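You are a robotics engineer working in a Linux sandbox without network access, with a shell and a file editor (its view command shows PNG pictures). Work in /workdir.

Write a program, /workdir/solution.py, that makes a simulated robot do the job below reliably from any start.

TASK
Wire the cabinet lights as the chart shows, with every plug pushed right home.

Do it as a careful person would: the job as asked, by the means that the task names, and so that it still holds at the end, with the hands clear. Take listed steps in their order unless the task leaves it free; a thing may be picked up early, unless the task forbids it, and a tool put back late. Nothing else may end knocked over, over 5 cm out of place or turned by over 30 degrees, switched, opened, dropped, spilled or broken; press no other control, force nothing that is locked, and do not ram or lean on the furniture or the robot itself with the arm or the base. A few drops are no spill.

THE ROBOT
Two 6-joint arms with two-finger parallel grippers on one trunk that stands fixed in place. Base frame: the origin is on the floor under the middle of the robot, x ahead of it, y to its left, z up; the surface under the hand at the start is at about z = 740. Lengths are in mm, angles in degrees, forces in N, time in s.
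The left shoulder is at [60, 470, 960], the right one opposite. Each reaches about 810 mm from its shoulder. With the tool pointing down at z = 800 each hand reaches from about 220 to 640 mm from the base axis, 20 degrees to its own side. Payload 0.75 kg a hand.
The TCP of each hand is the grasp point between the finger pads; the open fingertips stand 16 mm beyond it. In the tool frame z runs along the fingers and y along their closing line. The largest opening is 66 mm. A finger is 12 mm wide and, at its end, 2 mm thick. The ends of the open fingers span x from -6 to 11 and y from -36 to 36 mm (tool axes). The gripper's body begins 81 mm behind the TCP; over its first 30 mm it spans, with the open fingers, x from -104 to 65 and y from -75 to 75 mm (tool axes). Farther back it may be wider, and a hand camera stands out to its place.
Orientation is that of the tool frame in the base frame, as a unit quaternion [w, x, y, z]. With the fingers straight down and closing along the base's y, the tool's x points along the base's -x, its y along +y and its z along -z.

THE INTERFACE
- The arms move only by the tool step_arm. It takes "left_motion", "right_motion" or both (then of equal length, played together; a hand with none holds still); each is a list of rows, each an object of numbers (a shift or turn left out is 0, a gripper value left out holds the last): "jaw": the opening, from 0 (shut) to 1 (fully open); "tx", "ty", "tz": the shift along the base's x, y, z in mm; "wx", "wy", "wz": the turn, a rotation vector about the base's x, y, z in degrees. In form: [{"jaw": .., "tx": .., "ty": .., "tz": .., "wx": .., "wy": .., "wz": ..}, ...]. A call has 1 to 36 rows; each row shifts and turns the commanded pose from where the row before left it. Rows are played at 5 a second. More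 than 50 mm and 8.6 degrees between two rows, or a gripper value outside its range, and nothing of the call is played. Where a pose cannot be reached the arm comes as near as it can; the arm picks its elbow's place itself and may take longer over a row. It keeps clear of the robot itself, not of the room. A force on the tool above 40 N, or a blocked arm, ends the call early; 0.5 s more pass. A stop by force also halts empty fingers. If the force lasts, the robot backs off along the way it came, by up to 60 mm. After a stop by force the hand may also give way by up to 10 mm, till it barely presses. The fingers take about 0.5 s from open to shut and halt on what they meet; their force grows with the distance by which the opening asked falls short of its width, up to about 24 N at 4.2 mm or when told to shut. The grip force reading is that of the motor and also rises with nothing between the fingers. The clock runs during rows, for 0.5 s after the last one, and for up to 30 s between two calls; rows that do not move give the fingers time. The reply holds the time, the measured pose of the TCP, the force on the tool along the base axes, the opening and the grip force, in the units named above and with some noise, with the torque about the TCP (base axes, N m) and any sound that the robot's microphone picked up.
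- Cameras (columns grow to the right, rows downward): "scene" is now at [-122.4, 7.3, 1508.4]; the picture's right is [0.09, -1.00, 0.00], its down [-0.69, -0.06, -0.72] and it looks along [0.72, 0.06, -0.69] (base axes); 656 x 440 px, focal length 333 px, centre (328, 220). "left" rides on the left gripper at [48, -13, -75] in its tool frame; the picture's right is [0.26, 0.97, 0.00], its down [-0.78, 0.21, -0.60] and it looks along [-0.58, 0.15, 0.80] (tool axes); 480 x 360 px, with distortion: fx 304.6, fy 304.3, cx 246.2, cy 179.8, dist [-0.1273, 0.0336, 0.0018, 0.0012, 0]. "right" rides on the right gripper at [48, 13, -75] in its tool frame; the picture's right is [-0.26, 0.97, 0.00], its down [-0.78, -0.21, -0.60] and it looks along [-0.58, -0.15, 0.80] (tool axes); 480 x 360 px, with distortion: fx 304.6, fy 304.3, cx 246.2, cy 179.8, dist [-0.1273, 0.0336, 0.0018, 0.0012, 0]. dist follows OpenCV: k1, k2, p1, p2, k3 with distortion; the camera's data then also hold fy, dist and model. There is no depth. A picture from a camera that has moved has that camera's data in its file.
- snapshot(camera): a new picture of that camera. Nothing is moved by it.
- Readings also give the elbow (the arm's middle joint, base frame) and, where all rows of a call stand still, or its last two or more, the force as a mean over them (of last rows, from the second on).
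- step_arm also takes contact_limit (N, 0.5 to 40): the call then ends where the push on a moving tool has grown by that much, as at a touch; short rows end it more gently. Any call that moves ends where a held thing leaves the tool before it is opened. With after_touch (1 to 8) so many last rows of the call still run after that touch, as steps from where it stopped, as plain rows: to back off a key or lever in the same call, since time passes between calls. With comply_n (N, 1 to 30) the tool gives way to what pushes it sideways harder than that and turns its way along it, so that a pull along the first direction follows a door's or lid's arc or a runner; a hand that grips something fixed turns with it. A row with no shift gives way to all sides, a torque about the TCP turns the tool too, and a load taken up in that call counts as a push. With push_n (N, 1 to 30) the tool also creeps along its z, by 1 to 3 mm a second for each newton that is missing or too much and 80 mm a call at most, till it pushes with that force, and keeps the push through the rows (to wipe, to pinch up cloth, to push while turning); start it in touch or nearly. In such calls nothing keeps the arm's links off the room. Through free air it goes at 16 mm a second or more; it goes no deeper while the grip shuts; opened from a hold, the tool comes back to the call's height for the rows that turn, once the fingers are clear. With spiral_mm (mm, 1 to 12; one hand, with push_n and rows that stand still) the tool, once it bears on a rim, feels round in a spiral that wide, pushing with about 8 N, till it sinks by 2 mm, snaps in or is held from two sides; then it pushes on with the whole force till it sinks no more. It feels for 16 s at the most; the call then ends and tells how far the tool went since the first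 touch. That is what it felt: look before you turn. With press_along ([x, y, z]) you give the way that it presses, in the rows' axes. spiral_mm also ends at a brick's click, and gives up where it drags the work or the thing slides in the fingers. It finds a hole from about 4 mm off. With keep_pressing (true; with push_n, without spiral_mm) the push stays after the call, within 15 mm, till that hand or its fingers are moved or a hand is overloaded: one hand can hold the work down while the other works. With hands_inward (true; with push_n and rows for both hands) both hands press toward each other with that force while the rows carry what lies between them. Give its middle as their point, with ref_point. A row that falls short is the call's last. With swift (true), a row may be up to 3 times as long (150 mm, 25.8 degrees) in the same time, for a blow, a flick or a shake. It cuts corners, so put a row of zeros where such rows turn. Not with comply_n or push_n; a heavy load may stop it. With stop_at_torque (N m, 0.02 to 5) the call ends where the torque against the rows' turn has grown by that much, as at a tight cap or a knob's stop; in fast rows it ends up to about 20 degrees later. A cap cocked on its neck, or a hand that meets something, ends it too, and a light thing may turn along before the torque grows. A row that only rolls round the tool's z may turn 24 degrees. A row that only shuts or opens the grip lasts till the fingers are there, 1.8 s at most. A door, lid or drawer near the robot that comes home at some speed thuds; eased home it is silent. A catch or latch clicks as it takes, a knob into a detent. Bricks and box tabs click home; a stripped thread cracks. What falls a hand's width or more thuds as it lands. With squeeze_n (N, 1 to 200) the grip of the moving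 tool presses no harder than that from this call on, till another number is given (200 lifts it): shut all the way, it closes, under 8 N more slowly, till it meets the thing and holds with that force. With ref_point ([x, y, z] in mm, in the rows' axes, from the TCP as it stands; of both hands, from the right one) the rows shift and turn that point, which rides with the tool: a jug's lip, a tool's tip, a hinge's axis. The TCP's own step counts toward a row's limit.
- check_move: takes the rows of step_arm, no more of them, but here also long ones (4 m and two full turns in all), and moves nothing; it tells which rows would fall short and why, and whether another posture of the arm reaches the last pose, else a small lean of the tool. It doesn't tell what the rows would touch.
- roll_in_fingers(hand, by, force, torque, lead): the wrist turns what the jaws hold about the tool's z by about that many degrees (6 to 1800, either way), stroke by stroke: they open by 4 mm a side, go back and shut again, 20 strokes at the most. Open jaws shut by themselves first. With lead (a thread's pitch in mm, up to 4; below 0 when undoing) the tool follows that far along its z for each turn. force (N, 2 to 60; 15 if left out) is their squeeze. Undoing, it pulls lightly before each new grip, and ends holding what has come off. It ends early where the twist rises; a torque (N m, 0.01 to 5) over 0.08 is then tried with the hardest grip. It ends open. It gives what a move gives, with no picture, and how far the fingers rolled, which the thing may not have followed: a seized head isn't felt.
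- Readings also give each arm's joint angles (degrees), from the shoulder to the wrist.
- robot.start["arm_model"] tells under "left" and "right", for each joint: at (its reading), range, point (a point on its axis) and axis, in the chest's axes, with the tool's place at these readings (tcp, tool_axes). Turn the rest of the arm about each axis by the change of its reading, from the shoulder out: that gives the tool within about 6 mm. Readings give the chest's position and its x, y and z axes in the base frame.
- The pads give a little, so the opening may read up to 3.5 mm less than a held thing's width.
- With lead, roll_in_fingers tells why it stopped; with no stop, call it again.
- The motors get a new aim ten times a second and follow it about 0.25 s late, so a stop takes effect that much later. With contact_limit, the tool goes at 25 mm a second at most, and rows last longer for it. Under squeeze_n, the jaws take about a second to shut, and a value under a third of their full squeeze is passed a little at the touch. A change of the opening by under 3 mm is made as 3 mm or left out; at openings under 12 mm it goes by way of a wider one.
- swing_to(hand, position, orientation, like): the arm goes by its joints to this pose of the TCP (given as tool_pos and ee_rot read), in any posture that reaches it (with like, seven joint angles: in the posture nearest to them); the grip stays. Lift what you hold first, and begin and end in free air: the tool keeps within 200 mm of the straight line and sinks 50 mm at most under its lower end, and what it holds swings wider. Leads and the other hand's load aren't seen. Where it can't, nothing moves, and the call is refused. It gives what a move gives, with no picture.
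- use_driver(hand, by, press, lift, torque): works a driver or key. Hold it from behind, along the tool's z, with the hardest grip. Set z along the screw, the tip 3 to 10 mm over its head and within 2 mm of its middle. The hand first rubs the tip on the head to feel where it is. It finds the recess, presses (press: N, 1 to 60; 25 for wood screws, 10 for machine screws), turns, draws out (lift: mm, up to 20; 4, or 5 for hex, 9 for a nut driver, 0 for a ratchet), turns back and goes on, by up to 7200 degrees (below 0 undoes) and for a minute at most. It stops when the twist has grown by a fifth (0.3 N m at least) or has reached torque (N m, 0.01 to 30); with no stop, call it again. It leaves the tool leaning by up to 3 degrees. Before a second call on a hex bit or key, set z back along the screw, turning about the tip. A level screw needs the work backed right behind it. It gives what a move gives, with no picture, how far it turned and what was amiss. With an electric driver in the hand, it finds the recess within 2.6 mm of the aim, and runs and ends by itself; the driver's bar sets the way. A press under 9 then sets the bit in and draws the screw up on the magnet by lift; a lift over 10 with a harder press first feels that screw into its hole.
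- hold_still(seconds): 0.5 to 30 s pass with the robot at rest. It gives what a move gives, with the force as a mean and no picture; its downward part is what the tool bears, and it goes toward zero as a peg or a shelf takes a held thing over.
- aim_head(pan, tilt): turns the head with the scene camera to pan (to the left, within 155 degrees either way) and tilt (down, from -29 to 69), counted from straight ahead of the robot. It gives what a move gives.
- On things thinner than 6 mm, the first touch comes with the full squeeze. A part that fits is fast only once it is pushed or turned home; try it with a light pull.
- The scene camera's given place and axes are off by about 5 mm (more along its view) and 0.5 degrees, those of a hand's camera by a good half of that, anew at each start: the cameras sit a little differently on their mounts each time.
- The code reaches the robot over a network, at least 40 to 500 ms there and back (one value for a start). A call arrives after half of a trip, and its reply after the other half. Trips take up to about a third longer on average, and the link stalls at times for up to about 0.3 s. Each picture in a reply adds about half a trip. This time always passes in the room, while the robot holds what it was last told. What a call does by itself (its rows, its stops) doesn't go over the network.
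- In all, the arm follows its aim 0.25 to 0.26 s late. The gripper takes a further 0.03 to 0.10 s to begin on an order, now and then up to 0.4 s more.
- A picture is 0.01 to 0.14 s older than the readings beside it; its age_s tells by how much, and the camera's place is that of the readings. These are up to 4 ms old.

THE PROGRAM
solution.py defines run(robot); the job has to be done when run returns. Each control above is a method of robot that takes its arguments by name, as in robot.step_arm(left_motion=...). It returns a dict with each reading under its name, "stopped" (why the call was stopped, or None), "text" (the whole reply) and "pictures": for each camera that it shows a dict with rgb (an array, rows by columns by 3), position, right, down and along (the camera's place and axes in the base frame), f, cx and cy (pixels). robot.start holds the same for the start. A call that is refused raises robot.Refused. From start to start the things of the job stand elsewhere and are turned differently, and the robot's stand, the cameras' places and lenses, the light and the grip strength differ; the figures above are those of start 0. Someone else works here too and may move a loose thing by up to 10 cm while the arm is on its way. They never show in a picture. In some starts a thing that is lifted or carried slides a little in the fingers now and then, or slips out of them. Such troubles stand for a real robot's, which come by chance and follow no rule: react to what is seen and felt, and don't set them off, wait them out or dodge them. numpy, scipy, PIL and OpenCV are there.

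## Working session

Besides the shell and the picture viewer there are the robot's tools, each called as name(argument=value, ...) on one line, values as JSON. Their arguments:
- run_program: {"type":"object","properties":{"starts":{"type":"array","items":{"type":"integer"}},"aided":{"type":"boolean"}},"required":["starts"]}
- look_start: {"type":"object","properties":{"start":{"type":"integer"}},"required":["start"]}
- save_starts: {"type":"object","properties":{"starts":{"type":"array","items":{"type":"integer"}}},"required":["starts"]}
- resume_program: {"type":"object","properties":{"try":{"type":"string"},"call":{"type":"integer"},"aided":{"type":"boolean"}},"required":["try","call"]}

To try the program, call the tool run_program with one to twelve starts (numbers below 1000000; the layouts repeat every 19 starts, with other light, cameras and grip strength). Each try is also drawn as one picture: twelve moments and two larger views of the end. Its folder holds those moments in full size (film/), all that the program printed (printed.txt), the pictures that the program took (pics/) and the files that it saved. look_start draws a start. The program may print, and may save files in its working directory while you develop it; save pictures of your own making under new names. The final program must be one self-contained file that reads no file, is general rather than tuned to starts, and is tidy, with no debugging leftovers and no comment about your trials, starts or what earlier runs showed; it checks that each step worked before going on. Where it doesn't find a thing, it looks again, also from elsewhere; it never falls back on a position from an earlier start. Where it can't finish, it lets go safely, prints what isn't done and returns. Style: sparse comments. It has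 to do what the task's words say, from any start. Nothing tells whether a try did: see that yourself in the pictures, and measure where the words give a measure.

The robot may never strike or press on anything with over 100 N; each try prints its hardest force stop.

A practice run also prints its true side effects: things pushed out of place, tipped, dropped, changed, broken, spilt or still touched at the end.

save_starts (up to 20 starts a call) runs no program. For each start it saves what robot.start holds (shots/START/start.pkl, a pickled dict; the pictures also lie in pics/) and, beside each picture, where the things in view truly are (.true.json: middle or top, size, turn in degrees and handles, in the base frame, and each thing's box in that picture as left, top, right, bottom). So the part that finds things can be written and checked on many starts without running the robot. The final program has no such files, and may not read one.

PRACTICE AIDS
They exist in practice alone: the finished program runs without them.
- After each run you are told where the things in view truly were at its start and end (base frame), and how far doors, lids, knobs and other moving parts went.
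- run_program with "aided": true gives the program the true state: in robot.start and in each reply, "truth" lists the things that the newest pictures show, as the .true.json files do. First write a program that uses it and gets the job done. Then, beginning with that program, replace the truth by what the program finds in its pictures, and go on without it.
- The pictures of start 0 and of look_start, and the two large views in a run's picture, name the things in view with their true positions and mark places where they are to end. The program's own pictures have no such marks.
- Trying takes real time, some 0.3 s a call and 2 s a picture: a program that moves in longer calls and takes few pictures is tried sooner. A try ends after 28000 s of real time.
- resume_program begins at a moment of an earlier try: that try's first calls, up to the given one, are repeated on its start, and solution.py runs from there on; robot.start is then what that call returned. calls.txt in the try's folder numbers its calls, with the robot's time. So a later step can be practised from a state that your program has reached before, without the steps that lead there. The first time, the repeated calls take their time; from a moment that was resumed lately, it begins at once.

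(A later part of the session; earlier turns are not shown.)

```bash
cd /workdir; python3 -c "
import json,pickle
for i in range(12,19):
    s=pickle.load(open(f'shots/{i}/start.pkl','rb'))
    print(i, s['left_tool_pos'],s['right_tool_pos'],s['left_ee_rot'],s['right_ee_rot'],s['chest position'],s['head pan, tilt'], s['pictures']['scene']['f'], s['pictures']['scene']['position'])
    t=json.load(open(f'shots/{i}/pics/000_scene.true.json'))['things']
    print([ (p['name'],p['centre'],p['size'],p['yaw'],p['foot_top_z']) for p in t if 'plug' not in p['name'] and 'lead' not in p['name']])
    print('    ',[(x['name'][0],x['centre'],x['yaw']) for x in t if 'plug' in x['name']])
for i in range(19):
    s=pickle.load(open(f'shots/{i}/start.pkl','rb'))
    p=s['pictures']
    print(i,list(p), [(p[c]['f'],p[c]['cx'],p[c].get('dist')) for c in p], s['left_joint angles'], s['right_joint angles'])
"; python3 -c "
import cv2, numpy as np
ims=[np.hstack([cv2.imread(f'/workdir/shots/{i}/pics/000_left.png'),cv2.imread(f'/workdir/shots/{i}/pics/000_right.png')]) for i in range(19)]
cv2.imwrite('/workdir/v/hands0.png',np.vstack([np.hstack(ims[0:2]),np.hstack(ims[2:4]),np.hstack(ims[4:6]),np.hstack(ims[6:8])]))
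"
```

```text
12 [339.2, 245.9, 1088.0] [284.7, -54.3, 1056.7] [-0.004, 0.0, 1.0, 0.004] [-0.003, -0.001, 1.0, -0.005] [-0.0, -0.2, 960.0] [1.3, 51.4] 255.6 [-129.1    1.7 1497.6]
[('light panel', [403.0, 110.0, 762.0], [724.0, 395.0, 44.0], -90.0, [740.0, 784.0])]
     [('b', [562.0, 440.0, 764.0], -90.0), ('b', [562.0, 360.0, 764.0], -90.0), ('b', [562.0, 295.0, 764.0], -90.0), ('b', [562.0, 215.0, 764.0], -90.0), ('w', [554.0, 150.0, 764.0], -90.0), ('w', [554.0, 70.0, 764.0], -90.0), ('w', [554.0, 5.0, 764.0], -90.0), ('w', [554.0, -75.0, 764.0], -90.0), ('w', [554.0, -140.0, 764.0], -90.0), ('w', [554.0, -220.0, 764.0], -90.0)]
13 [310.0, 170.7, 1085.3] [434.1, -742.0, 948.9] [-0.004, 0.0, 1.0, 0.004] [-0.008, 0.0, 1.0, 0.004] [0.1, -0.2, 959.9] [1.8, 34.9] 281.2 [-116.     2.9 1522. ]
[('rubber mallet', [640.0, -523.0, 889.0], [319.0, 101.0, 58.0], 90.0, [860.0, 918.0])]
     [('b', [612.0, 390.0, 764.0], -90.0), ('b', [612.0, 310.0, 764.0], -90.0), ('b', [612.0, 245.0, 764.0], -90.0), ('b', [612.0, 165.0, 764.0], -90.0), ('w', [604.0, 100.0, 764.0], -90.0), ('w', [604.0, 20.0, 764.0], -90.0), ('w', [604.0, -45.0, 764.0], -90.0), ('w', [604.0, -125.0, 764.0], -90.0), ('w', [604.0, -190.0, 764.0], -90.0), ('w', [604.0, -270.0, 764.0], -90.0)]
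14 [349.9, 229.6, 1075.1] [374.4, -652.0, 1016.6] [-0.003, 0.001, 1.0, 0.004] [-0.017, 0.001, 1.0, 0.009] [-0.1, 0.0, 960.0] [19.1, 44.2] 299.7 [-127.2   27.5 1507.7]
[('light panel', [448.0, 131.0, 762.0], [724.0, 395.0, 44.0], -90.0, [740.0, 784.0])]
     [('b', [609.0, 460.0, 764.0], -90.0), ('b', [609.0, 380.0, 764.0], -90.0), ('b', [608.0, 315.0, 764.0], -90.0), ('b', [608.0, 235.0, 764.0], -90.0), ('w', [600.0, 170.0, 764.0], -90.0), ('w', [599.0, 90.0, 764.0], -90.0), ('w', [599.0, 25.0, 764.0], -90.0), ('w', [598.0, -55.0, 764.0], -90.0), ('w', [598.0, -120.0, 764.0], -90.0), ('w', [598.0, -200.0, 764.0], -90.0)]
15 [335.3, 114.8, 1048.7] [372.7, -189.9, 1024.2] [-0.003, 0.0, 1.0, 0.005] [-0.004, -0.001, 1.0, -0.004] [0.1, 0.0, 960.0] [5.9, 53.0] 290.6 [-131.2    7.9 1495.3]
[('light panel', [403.0, 10.0, 762.0], [724.0, 395.0, 44.0], -90.0, [740.0, 784.0])]
     [('b', [562.0, 340.0, 764.0], -90.0), ('b', [562.0, 260.0, 764.0], -90.0), ('b', [562.0, 195.0, 764.0], -90.0), ('b', [562.0, 115.0, 764.0], -90.0), ('w', [554.0, 50.0, 764.0], -90.0), ('w', [554.0, -30.0, 764.0], -90.0), ('w', [554.0, -95.0, 764.0], -90.0), ('w', [554.0, -175.0, 764.0], -90.0), ('w', [554.0, -240.0, 764.0], -90.0), ('w', [554.0, -320.0, 764.0], -90.0)]
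16 [360.3, 212.7, 1051.9] [352.5, -682.4, 977.9] [-0.003, 0.001, 1.0, 0.003] [-0.016, 0.001, 1.0, 0.01] [0.0, 0.1, 959.9] [-0.7, 58.4] 320.7 [-1.3550e+02 -9.0000e-01  1.4864e+03]
[('light panel', [453.0, 60.0, 762.0], [724.0, 395.0, 44.0], -90.0, [740.0, 784.0])]
     [('b', [612.0, 390.0, 764.0], -90.0), ('b', [612.0, 310.0, 764.0], -90.0), ('b', [612.0, 245.0, 764.0], -90.0), ('b', [612.0, 165.0, 764.0], -90.0), ('w', [604.0, 100.0, 764.0], -90.0), ('w', [604.0, 20.0, 764.0], -90.0), ('w', [604.0, -45.0, 764.0], -90.0), ('w', [604.0, -125.0, 764.0], -90.0), ('w', [604.0, -190.0, 764.0], -90.0), ('w', [604.0, -270.0, 764.0], -90.0)]
17 [379.7, 317.8, 1076.1] [386.7, -623.0, 944.7] [-0.004, 0.0, 1.0, 0.003] [-0.017, 0.0, 1.0, 0.007] [-0.1, -0.1, 960.0] [26.4, 43.0] 245.1 [-130.5   38.  1509.6]
[('light panel', [453.0, 160.0, 762.0], [724.0, 395.0, 44.0], -90.0, [740.0, 784.0]), ('rubber mallet', [640.0, -423.0, 889.0], [319.0, 101.0, 58.0], 90.0, [860.0, 918.0])]
     [('b', [612.0, 490.0, 764.0], -90.0), ('b', [612.0, 410.0, 764.0], -90.0), ('b', [612.0, 345.0, 764.0], -90.0), ('b', [612.0, 265.0, 764.0], -90.0), ('w', [604.0, -90.0, 764.0], -90.0), ('w', [604.0, -170.0, 764.0], -90.0)]
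18 [431.7, 324.9, 1046.8] [388.2, -623.4, 988.4] [-0.004, 0.001, 1.0, 0.003] [-0.017, 0.0, 1.0, 0.008] [0.0, 0.1, 960.2] [21.7, 50.8] 254.6 [-134.1   29.  1498.3]
[('light panel', [453.0, 160.0, 762.0], [724.0, 395.0, 44.0], -90.0, [740.0, 784.0]), ('rubber mallet', [640.0, -423.0, 889.0], [319.0, 101.0, 58.0], 90.0, [860.0, 918.0]), ('wiring chart', [760.0, 160.0, 873.0], [420.0, 193.0, 265.0], -90.0, [740.0, 1005.0])]
     [('b', [612.0, 490.0, 764.0], -90.0), ('b', [612.0, 410.0, 764.0], -90.0), ('b', [612.0, 345.0, 764.0], -90.0), ('b', [612.0, 265.0, 764.0], -90.0), ('w', [604.0, 120.0, 764.0], -90.0), ('w', [604.0, 55.0, 764.0], -90.0), ('w', [604.0, -170.0, 764.0], -90.0)]
0 ['scene', 'right', 'left'] [(333.3, 328.0, None), (304.6, 246.2, array([-0.1273,  0.0336,  0.0018,  0.0012,  0.    ])), (304.6, 246.2, array([-0.1273,  0.0336,  0.0018,  0.0012,  0.    ]))] [31.6, 3.9, 0.0, 98.3, 0.0, 78.4, 31.6] [53.4, 24.0, 0.0, 66.8, 0.0, 90.0, 53.2]
1 ['scene', 'right', 'left'] [(316.4, 328.0, None), (304.6, 246.2, array([-0.1273,  0.0336,  0.0018,  0.0012,  0.    ])), (304.6, 246.2, array([-0.1273,  0.0336,  0.0018,  0.0012,  0.    ]))] [52.1, 17.8, 0.0, 75.0, 0.2, 87.8, 51.9] [52.5, 20.1, 0.0, 78.2, 0.0, 82.4, 52.4]
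2 ['scene', 'right', 'left'] [(291.3, 328.0, None), (304.6, 246.2, array([-0.1273,  0.0336,  0.0018,  0.0012,  0.    ])), (304.6, 246.2, array([-0.1273,  0.0336,  0.0018,  0.0012,  0.    ]))] [41.8, 12.6, 0.0, 85.0, 0.1, 83.2, 41.7] [52.2, 18.1, 0.0, 75.8, 0.0, 87.0, 52.0]
3 ['scene', 'right', 'left'] [(295.4, 328.0, None), (304.6, 246.2, array([-0.1273,  0.0336,  0.0018,  0.0012,  0.    ])), (304.6, 246.2, array([-0.1273,  0.0336,  0.0018,  0.0012,  0.    ]))] [53.0, 22.3, 0.0, 65.3, 0.0, 93.2, 52.9] [51.3, 13.3, 0.0, 77.6, 0.0, 89.9, 51.1]
4 ['scene', 'right', 'left'] [(314.2, 328.0, None), (304.6, 246.2, array([-0.1273,  0.0336,  0.0018,  0.0012,  0.    ])), (304.6, 246.2, array([-0.1273,  0.0336,  0.0018,  0.0012,  0.    ]))] [25.9, -1.7, 0.0, 99.8, 0.0, 82.6, 25.7] [55.5, 33.7, 0.0, 54.0, 0.1, 93.0, 55.2]
5 ['scene', 'right', 'left'] [(315.7, 328.0, None), (304.6, 246.2, array([-0.1273,  0.0336,  0.0018,  0.0012,  0.    ])), (304.6, 246.2, array([-0.1273,  0.0336,  0.0018,  0.0012,  0.    ]))] [51.3, 13.9, 0.0, 78.0, 0.0, 88.8, 51.3] [50.8, 10.7, 0.0, 80.8, 0.0, 89.3, 50.6]
6 ['scene', 'right', 'left'] [(279.6, 328.0, None), (304.6, 246.2, array([-0.1273,  0.0336,  0.0018,  0.0012,  0.    ])), (304.6, 246.2, array([-0.1273,  0.0336,  0.0018,  0.0012,  0.    ]))] [52.6, 20.3, 0.0, 68.8, 0.0, 91.6, 52.5] [41.1, 9.6, 0.0, 86.9, -0.1, 84.3, 40.9]
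7 ['scene', 'right', 'left'] [(310.3, 328.0, None), (304.6, 246.2, array([-0.1273,  0.0336,  0.0018,  0.0012,  0.    ])), (304.6, 246.2, array([-0.1273,  0.0336,  0.0018,  0.0012,  0.    ]))] [41.0, 9.4, 0.0, 86.6, 0.0, 84.8, 40.9] [52.0, 17.6, 0.0, 71.8, 0.0, 91.4, 52.0]
8 ['scene', 'right', 'left'] [(293.8, 328.0, None), (304.6, 246.2, array([-0.1273,  0.0336,  0.0018,  0.0012,  0.    ])), (304.6, 246.2, array([-0.1273,  0.0336,  0.0018,  0.0012,  0.    ]))] [37.4, 12.9, 0.0, 79.7, 0.1, 88.2, 37.3] [41.9, 12.9, 0.0, 84.0, 0.0, 83.8, 41.8]
9 ['scene', 'right', 'left'] [(291.3, 328.0, None), (304.6, 246.2, array([-0.1273,  0.0336,  0.0018,  0.0012,  0.    ])), (304.6, 246.2, array([-0.1273,  0.0336,  0.0018,  0.0012,  0.    ]))] [32.1, 16.7, 0.0, 81.1, 0.0, 82.9, 32.0] [52.2, 18.4, 0.0, 68.1, 0.0, 94.3, 52.1]
10 ['scene', 'right', 'left'] [(317.8, 328.0, None), (304.6, 246.2, array([-0.1273,  0.0336,  0.0018,  0.0012,  0.    ])), (304.6, 246.2, array([-0.1273,  0.0336,  0.0018,  0.0012,  0.    ]))] [27.5, -6.2, 0.0, 100.4, 0.0, 86.4, 27.5] [53.4, 24.3, 0.0, 64.0, 0.0, 92.6, 53.3]
11 ['scene', 'right', 'left'] [(319.1, 328.0, None), (304.6, 246.2, array([-0.1273,  0.0336,  0.0018,  0.0012,  0.    ])), (304.6, 246.2, array([-0.1273,  0.0336,  0.0018,  0.0012,  0.    ]))] [51.1, 13.0, 0.0, 77.6, 0.1, 90.1, 51.0] [51.5, 14.6, 0.0, 80.7, -0.1, 85.4, 51.6]
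12 ['scene', 'right', 'left'] [(255.6, 328.0, None), (304.6, 246.2, array([-0.1273,  0.0336,  0.0018,  0.0012,  0.    ])), (304.6, 246.2, array([-0.1273,  0.0336,  0.0018,  0.0012,  0.    ]))] [38.8, 0.4, 0.0, 84.2, 0.0, 96.1, 38.7] [61.6, 24.6, 0.0, 56.1, 0.0, 100.1, 61.5]
13 ['scene', 'right', 'left'] [(281.2, 328.0, None), (304.6, 246.2, array([-0.1273,  0.0336,  0.0018,  0.0012,  0.    ])), (304.6, 246.2, array([-0.1273,  0.0336,  0.0018,  0.0012,  0.    ]))] [50.1, 6.7, 0.0, 76.7, 0.1, 97.2, 50.0] [-35.9, 23.2, 0.0, 79.0, -0.2, 78.8, -35.9]
14 ['scene', 'right', 'left'] [(299.7, 328.0, None), (304.6, 246.2, array([-0.1273,  0.0336,  0.0018,  0.0012,  0.    ])), (304.6, 246.2, array([-0.1273,  0.0336,  0.0018,  0.0012,  0.    ]))] [39.7, 3.8, 0.0, 82.5, 0.0, 94.3, 39.5] [-30.0, 2.6, 0.0, 95.2, -0.1, 84.4, -30.0]
15 ['scene', 'right', 'left'] [(290.6, 328.0, None), (304.6, 246.2, array([-0.1273,  0.0336,  0.0018,  0.0012,  0.    ])), (304.6, 246.2, array([-0.1273,  0.0336,  0.0018,  0.0012,  0.    ]))] [52.2, 18.8, 0.0, 66.7, 0.0, 95.2, 52.1] [41.8, 12.4, 0.0, 80.7, 0.0, 87.6, 41.7]
16 ['scene', 'right', 'left'] [(320.7, 328.0, None), (304.6, 246.2, array([-0.1273,  0.0336,  0.0018,  0.0012,  0.    ])), (304.6, 246.2, array([-0.1273,  0.0336,  0.0018,  0.0012,  0.    ]))] [40.6, 7.4, 0.0, 82.3, 0.0, 90.9, 40.5] [-36.0, 3.8, 0.0, 101.2, -0.1, 77.2, -35.9]
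17 ['scene', 'right', 'left'] [(245.1, 328.0, None), (304.6, 246.2, array([-0.1273,  0.0336,  0.0018,  0.0012,  0.    ])), (304.6, 246.2, array([-0.1273,  0.0336,  0.0018,  0.0012,  0.    ]))] [25.5, -0.5, 0.0, 87.6, -0.1, 93.5, 25.4] [-25.1, 5.5, 0.0, 105.7, -0.1, 70.8, -25.0]
18 ['scene', 'right', 'left'] [(254.6, 328.0, None), (304.6, 246.2, array([-0.1273,  0.0336,  0.0018,  0.0012,  0.    ])), (304.6, 246.2, array([-0.1273,  0.0336,  0.0018,  0.0012,  0.    ]))] [21.4, 8.1, 0.0, 82.3, -0.1, 90.3, 21.3] [-25.1, 3.4, 0.0, 99.6, 0.0, 79.1, -25.0]
```

View /workdir/v/hands0.png

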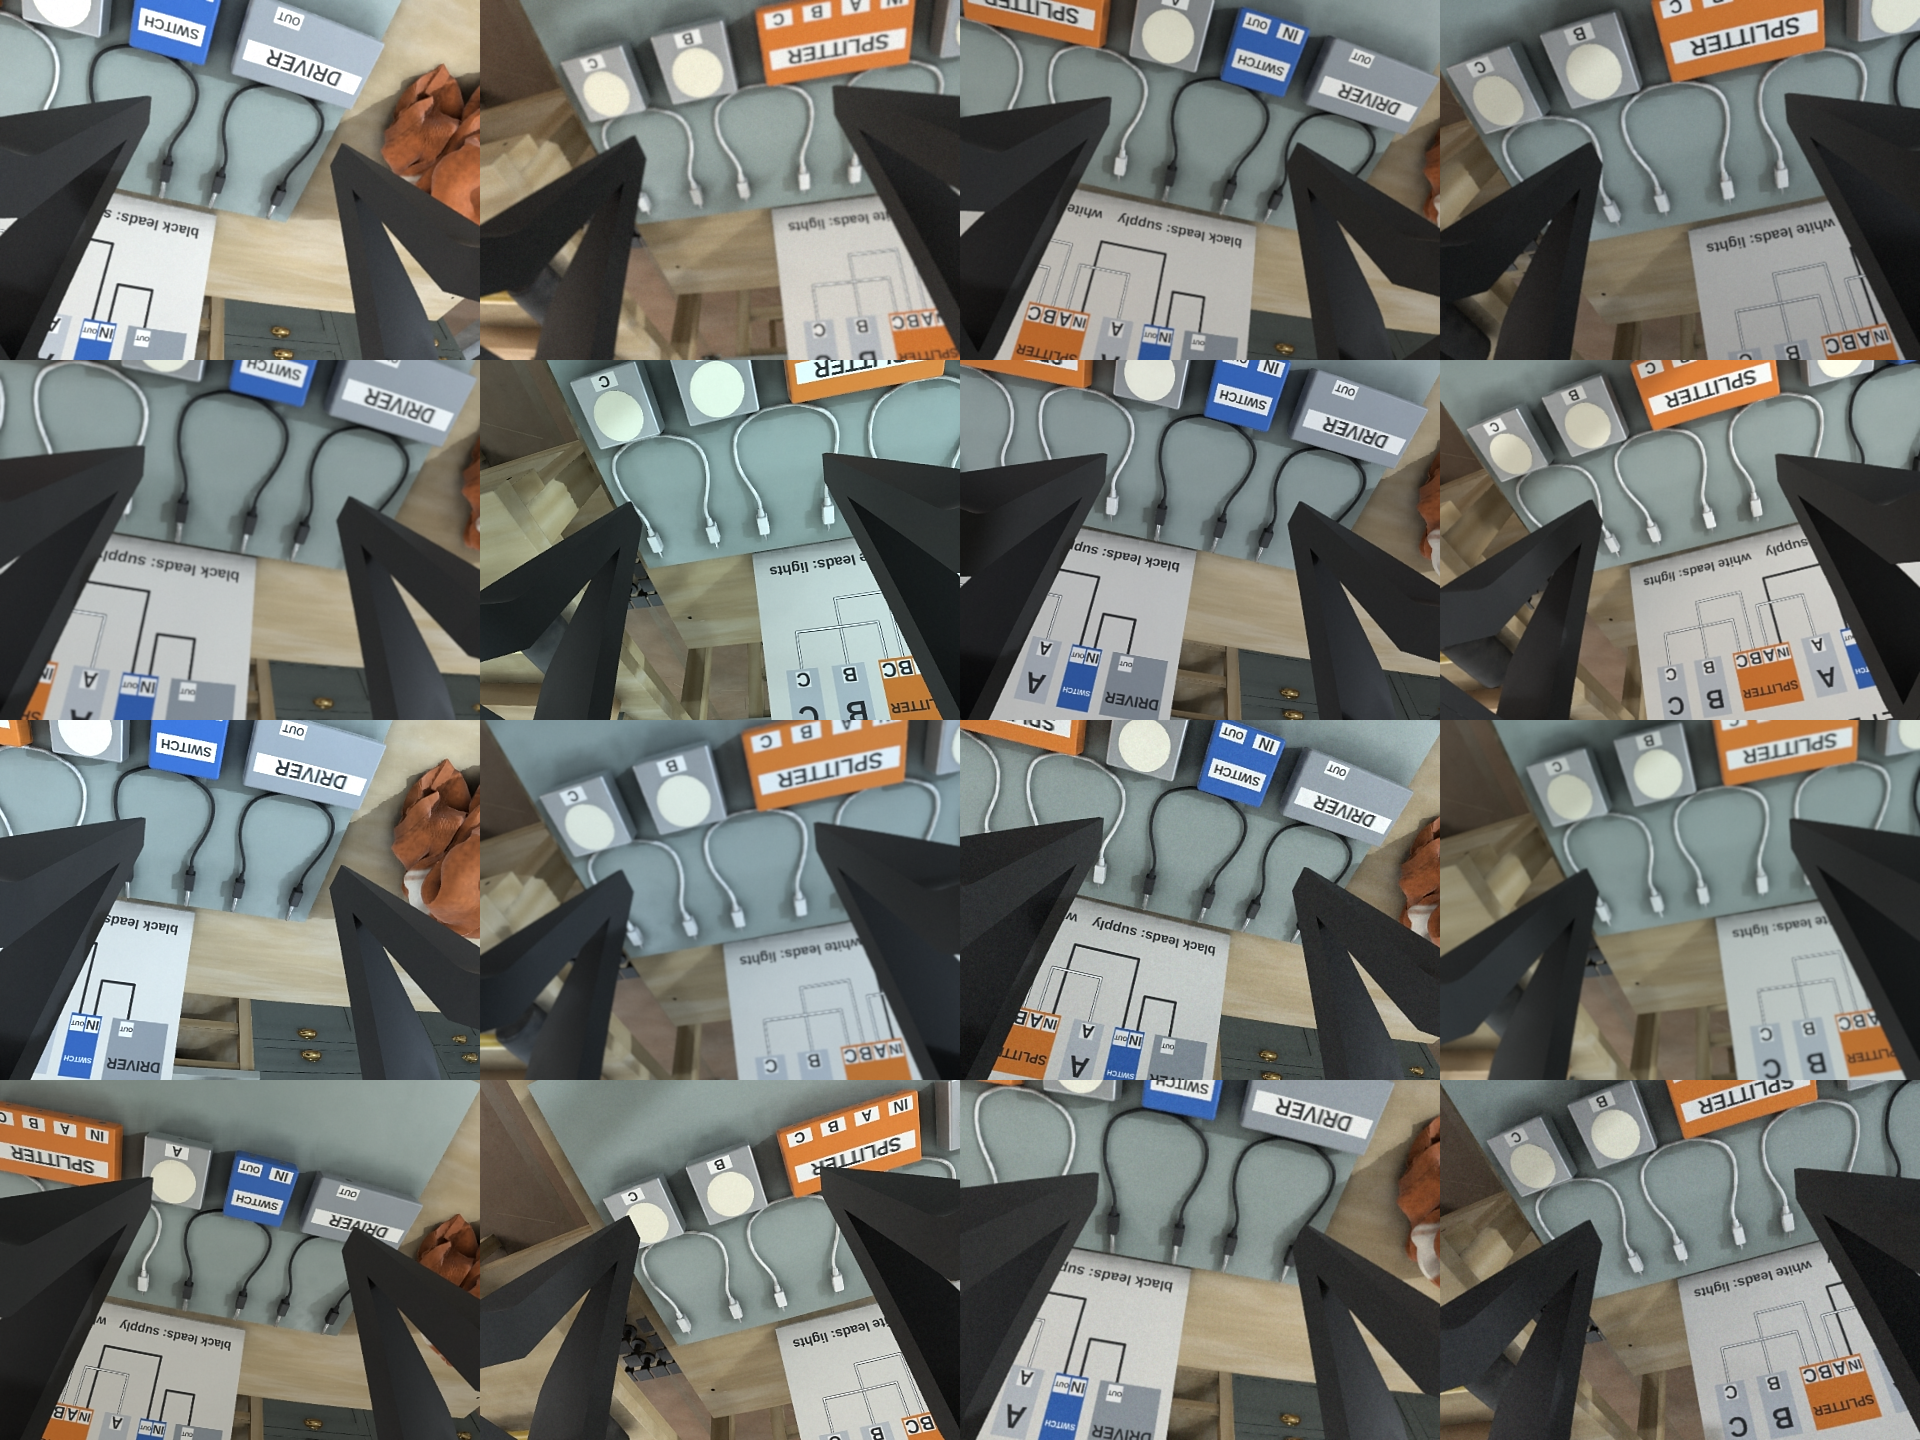

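```bash
cd /workdir; cat > solution.py <<'EOF'
import os, sys, pickle, time
import numpy as np
from scipy.spatial.transform import Rotation as Rot

def quat(q): return Rot.from_quat([q[1],q[2],q[3],q[0]])
DOWN=Rot.from_matrix(np.diag([-1.,1,-1]))
def ori(pitch=0,yaw=0,roll=0):
    return Rot.from_euler('z',yaw,degrees=True)*Rot.from_euler('x',roll,degrees=True)*Rot.from_euler('y',-pitch,degrees=True)*DOWN

class Arm:
    def __init__(s,robot,h):
        s.r=robot;s.h=h
        s.p=np.array(robot.start[h+'_tool_pos']);s.R=quat(robot.start[h+'_ee_rot'])
    def go(s,p,R,jaw=None,step=25,**k):
        p=np.array(p,float);d=p-s.p;w=(R*s.R.inv()).as_rotvec(degrees=True)
        n=int(max(1,np.ceil(np.linalg.norm(d)/step),np.ceil(np.linalg.norm(w)/6)))
        row=dict(zip(['tx','ty','tz','wx','wy','wz'],map(float,np.r_[d,w]/n)))
        if jaw is not None: row['jaw']=jaw
        o=s.r.step_arm(**{s.h+'_motion':[row]*n+[{'tx':0}]*2},**k)
        s.p=p;s.R=R
        print(s.h,'cmd',p,'got',o[s.h+'_tool_pos'],'rot err',(quat(o[s.h+'_ee_rot'])*R.inv()).as_rotvec(degrees=True).round(2),'F',o[s.h+'_ft_force'],o['stopped'],o['time_s'],list(o['pictures']))
        return o

def run(robot):
    print(os.getcwd(),os.listdir('.'),os.path.exists('/workdir/shots'),os.cpu_count())
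    print(robot.start.get('truth'))
    L=Arm(robot,'left');R=Arm(robot,'right')
    o=R.go([350,-350,1000],ori())
    print(o['text']); print(o.keys())
    for p,pit,j in [([330,300,900],0,1),([330,200,900],0,1),([330,100,900],0,1),([300,300,820],20,1),([300,220,820],20,1),([300,130,820],20,1),([300,40,820],20,1),([320,240,790],20,0.2),([320,240,790],0,0.2),([320,240,900],0,1),([530,310,860],0,1),([545,310,810],15,1),([530,110,810],25,1),([400,350,950],0,1)]:
        o=L.go(p,ori(pit),j)
        o=robot.snapshot(camera='left')
        print('  snap',o.keys(),o.get('time_s'))
    for p,pit,j in [([330,0,900],0,1),([330,-100,900],0,1),([330,-200,900],0,1),([300,-220,820],20,1),([300,-120,820],20,1),([300,0,820],20,1),([320,0,790],20,0.2),([320,-100,900],0,1),([540,-190,860],15,1),([540,-190,805],15,1),([400,-300,950],0,1)]:
        o=R.go(p,ori(pit),j)
        o=robot.snapshot(camera='right')
    o=robot.snapshot(camera='scene')
    print(o['text'],o.get('truth'))
EOF
```

```text
(no output)
```

run_program(starts=[0], aided=true)

```text
start 0: the program ran to its end; ended at 65 s after 52 calls; force stops 0; side effects: none; picture: runs/002_start0/film.png
truly, at the start (base frame, mm): black lead middle [463.0, 350.0, 761.0]; black plug middle [562.0, 390.0, 764.0], turned -90.0 degrees; black plug middle [562.0, 310.0, 764.0], turned -90.0 degrees; black lead middle [463.0, 205.0, 761.0]; black plug middle [562.0, 245.0, 764.0], turned -90.0 degrees; black plug middle [562.0, 165.0, 764.0], turned -90.0 degrees; white lead middle [463.0, 60.0, 761.0]; white plug middle [554.0, 100.0, 764.0], turned -90.0 degrees; white plug middle [554.0, 20.0, 764.0], turned -90.0 degrees; white lead middle [463.0, -85.0, 761.0]; white plug middle [554.0, -45.0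, 764.0], turned -90.0 degrees; white plug middle [554.0, -125.0, 764.0], turned -90.0 degrees; white lead middle [463.0, -230.0, 761.0]; white plug middle [554.0, -190.0, 764.0], turned -90.0 degrees; white plug middle [554.0, -270.0, 764.0], turned -90.0 degrees; light panel middle [403.0, 60.0, 762.0], turned -90.0 degrees
truly, at the end (base frame, mm): black lead middle [463.0, 350.0, 761.0]; black plug middle [562.0, 390.0, 764.0], turned -90.0 degrees; black plug middle [562.0, 310.0, 764.0], turned -90.0 degrees; black lead middle [463.0, 205.0, 761.0]; black plug middle [562.0, 245.0, 764.0], turned -90.0 degrees; black plug middle [562.0, 165.0, 764.0], turned -90.0 degrees; white lead middle [463.0, 60.0, 761.0]; white plug middle [554.0, 100.0, 764.0], turned -90.0 degrees; white plug middle [554.0, 20.0, 764.0], turned -90.0 degrees; white lead middle [463.0, -85.0, 761.0]; white plug middle [554.0, -45.0, 764.0], turned -90.0 degrees; white plug middle [554.0, -125.0, 764.0], turned -90.0 degrees; white lead middle [463.0, -230.0, 761.0]; white plug middle [554.0, -190.0, 764.0], turned -90.0 degrees; white plug middle [554.0, -270.0, 764.0], turned -90.0 degrees; rubber mallet middle [590.0, -523.0, 889.0], turned 90.0 degrees
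2 []
taken [{'name': 'black lead', 'centre': [463.0, 350.0, 761.0], 'corners': [[435.0, 399.0, 760.0], [431.0, 305.0, 760.0], [531.0, 310.0, 764.0], [531.0, 390.0, 764.0]], 'top_z': 765.0}, {'name': 'black plug', 'centre': [562.0, 390.0, 764.0], 'size': [13.0, 13.0, 66.0], 'yaw': -90.0, 'tilt': 90, 'foot_top_z': [758.0, 771.0]}, {'name': 'black plug', 'centre': [562.0, 310.0, 764.0], 'size': [13.0, 13.0, 66.0], 'yaw': -90.0, 'tilt': 90, 'foot_top_z': [758.0, 771.0]}, {'name': 'black lead', 'centre': [463.0, 205.0, 761.0], 'corners': [[435.0, 254.0, 760.0], [431.0, 160.0, 760.0], [531.0, 165.0, 764.0], [531.0, 245.0, 764.0]], 'top_z': 765.0}, {'name': 'black plug', 'centre': [562.0, 245.0, 764.0], 'size': [13.0, 13.0, 66.0], 'yaw': -90.0, 'tilt': 90, 'foot_top_z': [758.0, 771.0]}, {'name': 'black plug', 'centre': [562.0, 165.0, 764.0], 'size': [13.0, 13.0, 66.0], 'yaw': -90.0, 'tilt': 90, 'foot_top_z': [758.0, 771.0]}, {'name': 'white lead', 'centre': [463.0, 60.0, 761.0], 'corners': [[435.0, 109.0, 760.0], [431.0, 15.0, 760.0], [531.0, 20.0, 764.0], [531.0, 100.0, 764.0]], 'top_z': 765.0}, {'name': 'white plug', 'centre': [554.0, 100.0, 764.0], 'size': [13.0, 13.0, 50.0], 'yaw': -90.0, 'tilt': 90, 'foot_top_z': [758.0, 771.0]}, {'name': 'white plug', 'centre': [554.0, 20.0, 764.0], 'size': [13.0, 13.0, 50.0], 'yaw': -90.0, 'tilt': 90, 'foot_top_z': [758.0, 771.0]}, {'name': 'white lead', 'centre': [463.0, -85.0, 761.0], 'corners': [[435.0, -36.0, 760.0], [432.0, -130.0, 760.0], [531.0, -125.0, 764.0], [531.0, -45.0, 764.0]], 'top_z': 765.0}, {'name': 'white plug', 'centre': [554.0, -45.0, 764.0], 'size': [13.0, 13.0, 50.0], 'yaw': -90.0, 'tilt': 90, 'foot_top_z': [758.0, 771.0]}, {'name': 'white plug', 'centre': [554.0, -125.0, 764.0], 'size': [13.0, 13.0, 50.0], 'yaw':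 -90.0, 'tilt': 90, 'foot_top_z': [758.0, 771.0]}, {'name': 'white lead', 'centre': [463.0, -230.0, 761.0], 'corners': [[435.0, -181.0, 760.0], [432.0, -275.0, 760.0], [531.0, -270.0, 764.0], [531.0, -190.0, 764.0]], 'top_z': 765.0}, {'name': 'white plug', 'centre': [554.0, -190.0, 764.0], 'size': [13.0, 13.0, 50.0], 'yaw': -90.0, 'tilt': 90, 'foot_top_z': [758.0, 771.0]}, {'name': 'white plug', 'centre': [554.0, -270.0, 764.0], 'size': [13.0, 13.0, 50.0], 'yaw': -90.0, 'tilt': 90, 'foot_top_z': [758.0, 771.0]}, {'name': 'rubber mallet', 'centre': [590.0, -523.0, 889.0], 'size': [319.0, 101.0, 58.0], 'yaw': 90.0, 'tilt': 0, 'foot_top_z': [860.0, 918.0], 'handles': [[590.0, -623.0, 875.0]]}]
```

```bash
cd /workdir; ls runs runs/002_start0 runs/002_start0/pics; cut -c1-400 runs/002_start0/printed.txt; head -20 runs/002_start0/calls.txt | cut -c1-200
```

```text
runs:
002_start0

runs/002_start0:
calls.txt
film
film.png
pics
printed.txt
solution.py

runs/002_start0/pics:
000_left.json
000_left.png
000_right.json
000_right.png
000_scene.json
000_scene.png
004_left.json
004_left.png
006_left.json
006_left.png
008_left.json
008_left.png
011_left.json
011_left.png
013_left.json
013_left.png
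015_left.json
015_left.png
018_left.json
018_left.png
020_left.json
020_left.png
023_left.json
023_left.png
025_left.json
025_left.png
028_left.json
028_left.png
030_left.json
030_left.png
032_left.json
032_left.png
035_left.json
035_left.png
037_right.json
037_right.png
040_right.json
040_right.png
042_right.json
042_right.png
044_right.json
044_right.png
047_right.json
047_right.png
049_right.json
049_right.png
051_right.json
051_right.png
054_right.json
054_right.png
056_right.json
056_right.png
059_right.json
059_right.png
061_right.json
061_right.png
062_scene.json
062_scene.png
/workdir/runs/002_start0 ['.link', 'solution.py', 'printed.txt', 'pics'] True 2
[{'name': 'black lead', 'centre': [463.0, 350.0, 761.0], 'corners': [[435.0, 399.0, 760.0], [431.0, 305.0, 760.0], [531.0, 310.0, 764.0], [531.0, 390.0, 764.0]], 'top_z': 765.0}, {'name': 'black plug', 'centre': [562.0, 390.0, 764.0], 'size': [13.0, 13.0, 66.0], 'yaw': -90.0, 'tilt': 90, 'foot_top_z': [758.0, 771.0]}, {'name': 'black plug', 'centre': [562.0, 310.0, 764.0], 'size': [13.0, 13.0, 66.
right cmd [ 350. -350. 1000.] got [350.7, -350.2, 1002.2] rot err [ 0.23  0.8  -0.23] F [8.9, 4.6, 2.9] None 3.2 []
time_s: 3.2
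left_tool_pos: [376.1, 276.1, 992.0]
left_ee_rot: [-0.003, 0.0, 1.0, 0.004]
left_ft_force: [0.3, 0.1, -0.8]
left_mean force: [-0.35, 0.54, -0.29]
left_moment: [-0.06, -0.03, -0.03]
left_opening: 66.0
left_grasp_force: 0.0
left_joint angles: [31.6, 3.9, 0.0, 98.3, -0.2, 78.4, 31.7]
left_elbow: [128.0, 428.1, 1255.0]
right_tool_pos: [350.7, -350.2, 1002.2]
right_ee_rot: [-0.007, 0.002, 1.0, 0.002]
right_ft_force: [8.9, 4.6, 2.9]
right_mean force: [8.11, 4.05, 2.15]
right_moment: [-0.14, 0.15, -0.03]
right_opening: 66.0
right_grasp_force: 0.1
right_joint angles: [22.1, -6.8, 0.0, 108.9, 0.5, 78.6, 22.1]
right_elbow: [81.9, -461.1, 1265.0]
right joints allow a turn about the tool's z of: [150.0, -190.0]
chest position: [-0.2, 0.1, 960.1]
chest axes: [[1.0, 0.0, 0.0], [0.0, 1.0, 0.0], [0.0, 0.0, 1.0]]
head pan, tilt: [5.0, 43.7]
dict_keys(['stopped', 'text', 'time_s', 'left_tool_pos', 'left_ee_rot', 'left_ft_force', 'left_mean force', 'left_moment', 'left_opening', 'left_grasp_force', 'left_joint angles', 'left_elbow', 'right_tool_pos', 'right_ee_rot', 'right_ft_force', 'right_mean force', 'right_moment', 'right_opening', 'right_grasp_force', 'right_joint angles', 'right_elbow', "right joints allow a turn about the tool's
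left cmd [330. 300. 900.] got [329.3, 301.0, 896.2] rot err [0.57 0.69 0.11] F [7.2, -3.6, -1.7] None 5.2 []
  snap dict_keys(['stopped', 'text', 'taken', 'truth', 'pictures']) None
left cmd [330. 200. 900.] got [327.9, 199.4, 901.3] rot err [-0.11 -0.34  0.11] F [-4.7, 5.7, -0.5] None 7.2 []
  snap dict_keys(['stopped', 'text', 'taken', 'truth', 'pictures']) None
left cmd [330. 100. 900.] got [331.5, 102.0, 900.9] rot err [ 0.11 -0.34  0.11] F [-4.5, 9.1, -1.0] None 9.3 []
  snap dict_keys(['stopped', 'text', 'taken', 'truth', 'pictures']) None
left cmd [300. 300. 820.] got [298.9, 299.0, 818.9] rot err [ 0.76  0.3  -0.33] F [4.1, -5.8, -4.1] None 12.3 []
  snap dict_keys(['stopped', 'text', 'taken', 'truth', 'pictures']) None
left cmd [300. 220. 820.] got [298.1, 223.7, 822.7] rot err [ 0.06 -0.51 -0.34] F [-3.6, 5.6, 1.0] None 14.3 []
  snap dict_keys(['stopped', 'text', 'taken', 'truth', 'pictures']) None
left cmd [300. 130. 820.] got [299.0, 135.4, 821.7] rot err [ 0.15 -0.51 -0.21] F [-2.9, 7.6, 1.1] None 16.3 []
  snap dict_keys(['stopped', 'text', 'taken', 'truth', 'pictures']) None
left cmd [300.  40. 820.] got [300.1, 46.5, 819.6] rot err [ 0.11 -0.62  0.02] F [-2.5, 9.4, 1.8] None 18.3 []
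  snap dict_keys(['stopped', 'text', 'taken', 'truth', 'pictures']) None
left cmd [320. 240. 790.] got [316.9, 245.7, 785.3] rot err [ 1.12  0.42 -0.39] F [4.2, -6.0, -4.4] None 21.3 []
  snap dict_keys(['stopped', 'text', 'taken', 'truth', 'pictures']) None
left cmd [320. 240. 790.] got [317.4, 241.4, 793.4] rot err [-0.23 -0.46 -0.34] F [-7.1, 4.0, 1.3] None 23.3 []
  snap dict_keys(['stopped', 'text', 'taken', 'truth', 'pictures']) None
left cmd [320. 240. 900.] got [317.5, 242.1, 893.8] rot err [ 0.92  0.69 -0.23] F [-0.2, -0.7, -4.5] None 25.5 []
  snap dict_keys(['stopped', 'text', 'taken', 'truth', 'pictures']) None
left cmd [530. 310. 860.] got [528.0, 308.1, 862.3] rot err [-0.34 -0.34 -0.23] F [-10.8, 3.5, -0.5] None 28.5 []
  snap dict_keys(['stopped', 'text', 'taken', 'truth', 'pictures']) None
left cmd [545. 310. 810.] got [543.7, 310.6, 808.1] rot err [-0.07  0.41 -0.36] F [5.0, -1.3, 1.2] None 30.4 []
  snap dict_keys(['stopped', 'text', 'taken', 'truth', 'pictures']) None
left cmd [530. 110. 810.] got [526.8, 112.5, 808.7] rot err [ 0.14 -0.07 -0.09] F [-8.0, 8.9, 1.7] None 33.4 []
  snap dict_keys(['stopped', 'text', 'taken', 'truth', 'pictures']) None
left cmd [400. 350. 950.] got [400.0, 348.6, 943.9] rot err [ 0.23  0.69 -0.34] F [8.4, -3.7, -1.3] None 37.2 []
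  snap dict_keys(['stopped', 'text', 'taken', 'truth', 'pictures']) None
right cmd [330.   0. 900.] got [328.6, -6.7, 904.6] rot err [ 0.23 -0.23 -0.23] F [-7.6, -13.7, -0.8] None 41.4 []
right cmd [ 330. -100.  900.] got [327.6, -104.3, 888.6] rot err [-1.15  0.69 -0.34] F [6.6, 9.3, -1.4] None 43.5 []
right cmd [ 330. -200.  900.] got [328.0, -203.3, 895.0] rot err [-0.57  0.69 -0.23] F [6.0, 6.9, -0.8] None 45.5 []
right cmd [ 300. -220.  820.] got [299.7, -225.2, 824.1] rot err [ 0.34 -0.28  0.06] F [3.7, 3.1, 0.8] None 47.5 []
right cmd [ 300. -120.  820.] got [299.8, -127.5, 823.8] rot err [ 0.41 -0.39  0.31] F [-4.9, -7.1, 1.0] None 49.5 []
right cmd [300.   0. 820.] got [300.6, -6.1, 824.9] rot err [ 0.23 -0.39  0.04] F [-4.2, -11.8, 1.2] None 51.7 []
right cmd [320.   0. 790.] got [317.0, -5.3, 794.1] rot err [-0.11 -0.04 -0.02] F [-4.6, -10.4, 1.6] None 53.5 []
right cmd [ 320. -100.  900.] got [318.3, -100.5, 890.1] rot err [-0.8   0.34  0.  ] F [4.3, 7.9, -1.8] None 55.9 []
right cmd [ 540. -190.  860.] got [536.0, -192.6, 862.2] rot err [0.42 0.3  0.29] F [-8.5, -5.5, 1.0] None 59.1 []
right cmd [ 540. -190.  805.] got [539.5, -191.1, 815.2] rot err [ 0.74 -0.4   0.56] F [2.0, 1.8, 2.9] None 60.9 []
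right cmd [ 400. -300.  950.] got [399.7, -299.2, 947.4] rot err [-0.11  0.69  0.  ] F [8.6, 4.1, -1.7] None 64.2 []
taken [{'name': 'black lead', 'centre': [463.0, 350.0, 761.0], 'corners': [[435.0, 399.0, 760.0], [431.0, 305.0, 760.0], [531.0, 310.0, 764.0], [531.0, 390.0, 764.0]], 'top_z': 765.0}, {'name': 'black plug', 'centre': [562.0, 390.0, 764.0], 'size': [13.0, 13.0, 66.0], 'yaw': -90.0, 'tilt': 90, 'foot_top_z': [758.0, 771.0]}, {'name': 'black plug', 'centre': [562.0, 310.0, 764.0], 'size': [13.0, 13.
1 3.2 s step_arm
2 5.2 s step_arm
3 5.3 s snapshot
4 7.2 s step_arm
5 7.3 s snapshot
6 9.3 s step_arm
7 9.4 s snapshot
8 12.3 s step_arm
9 12.4 s snapshot
10 14.3 s step_arm
11 14.4 s snapshot
12 16.3 s step_arm
13 16.4 s snapshot
14 18.3 s step_arm
15 18.4 s snapshot
16 21.3 s step_arm
17 21.4 s snapshot
18 23.3 s step_arm
19 23.4 s snapshot
20 25.5 s step_arm
```

```bash
cd /workdir; cat > mont.py <<'EOF'
import sys,cv2,glob,numpy as np,os
def mont(files,out,cols=3,scale=1.0):
    ims=[]
    for f in files:
        im=cv2.imread(f) if isinstance(f,str) else f
        if scale!=1: im=cv2.resize(im,None,fx=scale,fy=scale,interpolation=cv2.INTER_CUBIC if scale>1 else cv2.INTER_AREA)
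        if isinstance(f,str): cv2.putText(im,os.path.basename(f)[:-4],(4,14),0,0.5,(0,255,255),1)
        ims.append(im)
    H=max(i.shape[0] for i in ims);W=max(i.shape[1] for i in ims)
    rows=(len(ims)+cols-1)//cols
    o=np.zeros((rows*H,cols*W,3),np.uint8)
    for k,i in enumerate(ims): o[k//cols*H:k//cols*H+i.shape[0],k%cols*W:k%cols*W+i.shape[1]]=i
    cv2.imwrite(out,o)
if __name__=='__main__':
    mont(sys.argv[4:],sys.argv[1],int(sys.argv[2]),float(sys.argv[3]))
EOF
python3 mont.py v/a.png 4 1 runs/002_start0/pics/0{04,06,08,11,13,15,18,20,23,28,30,32}_left.png; python3 mont.py v/b.png 4 1 runs/002_start0/pics/0{37,40,42,44,47,49,51,54,56,59}_right.png
```

```text
(no output)
```

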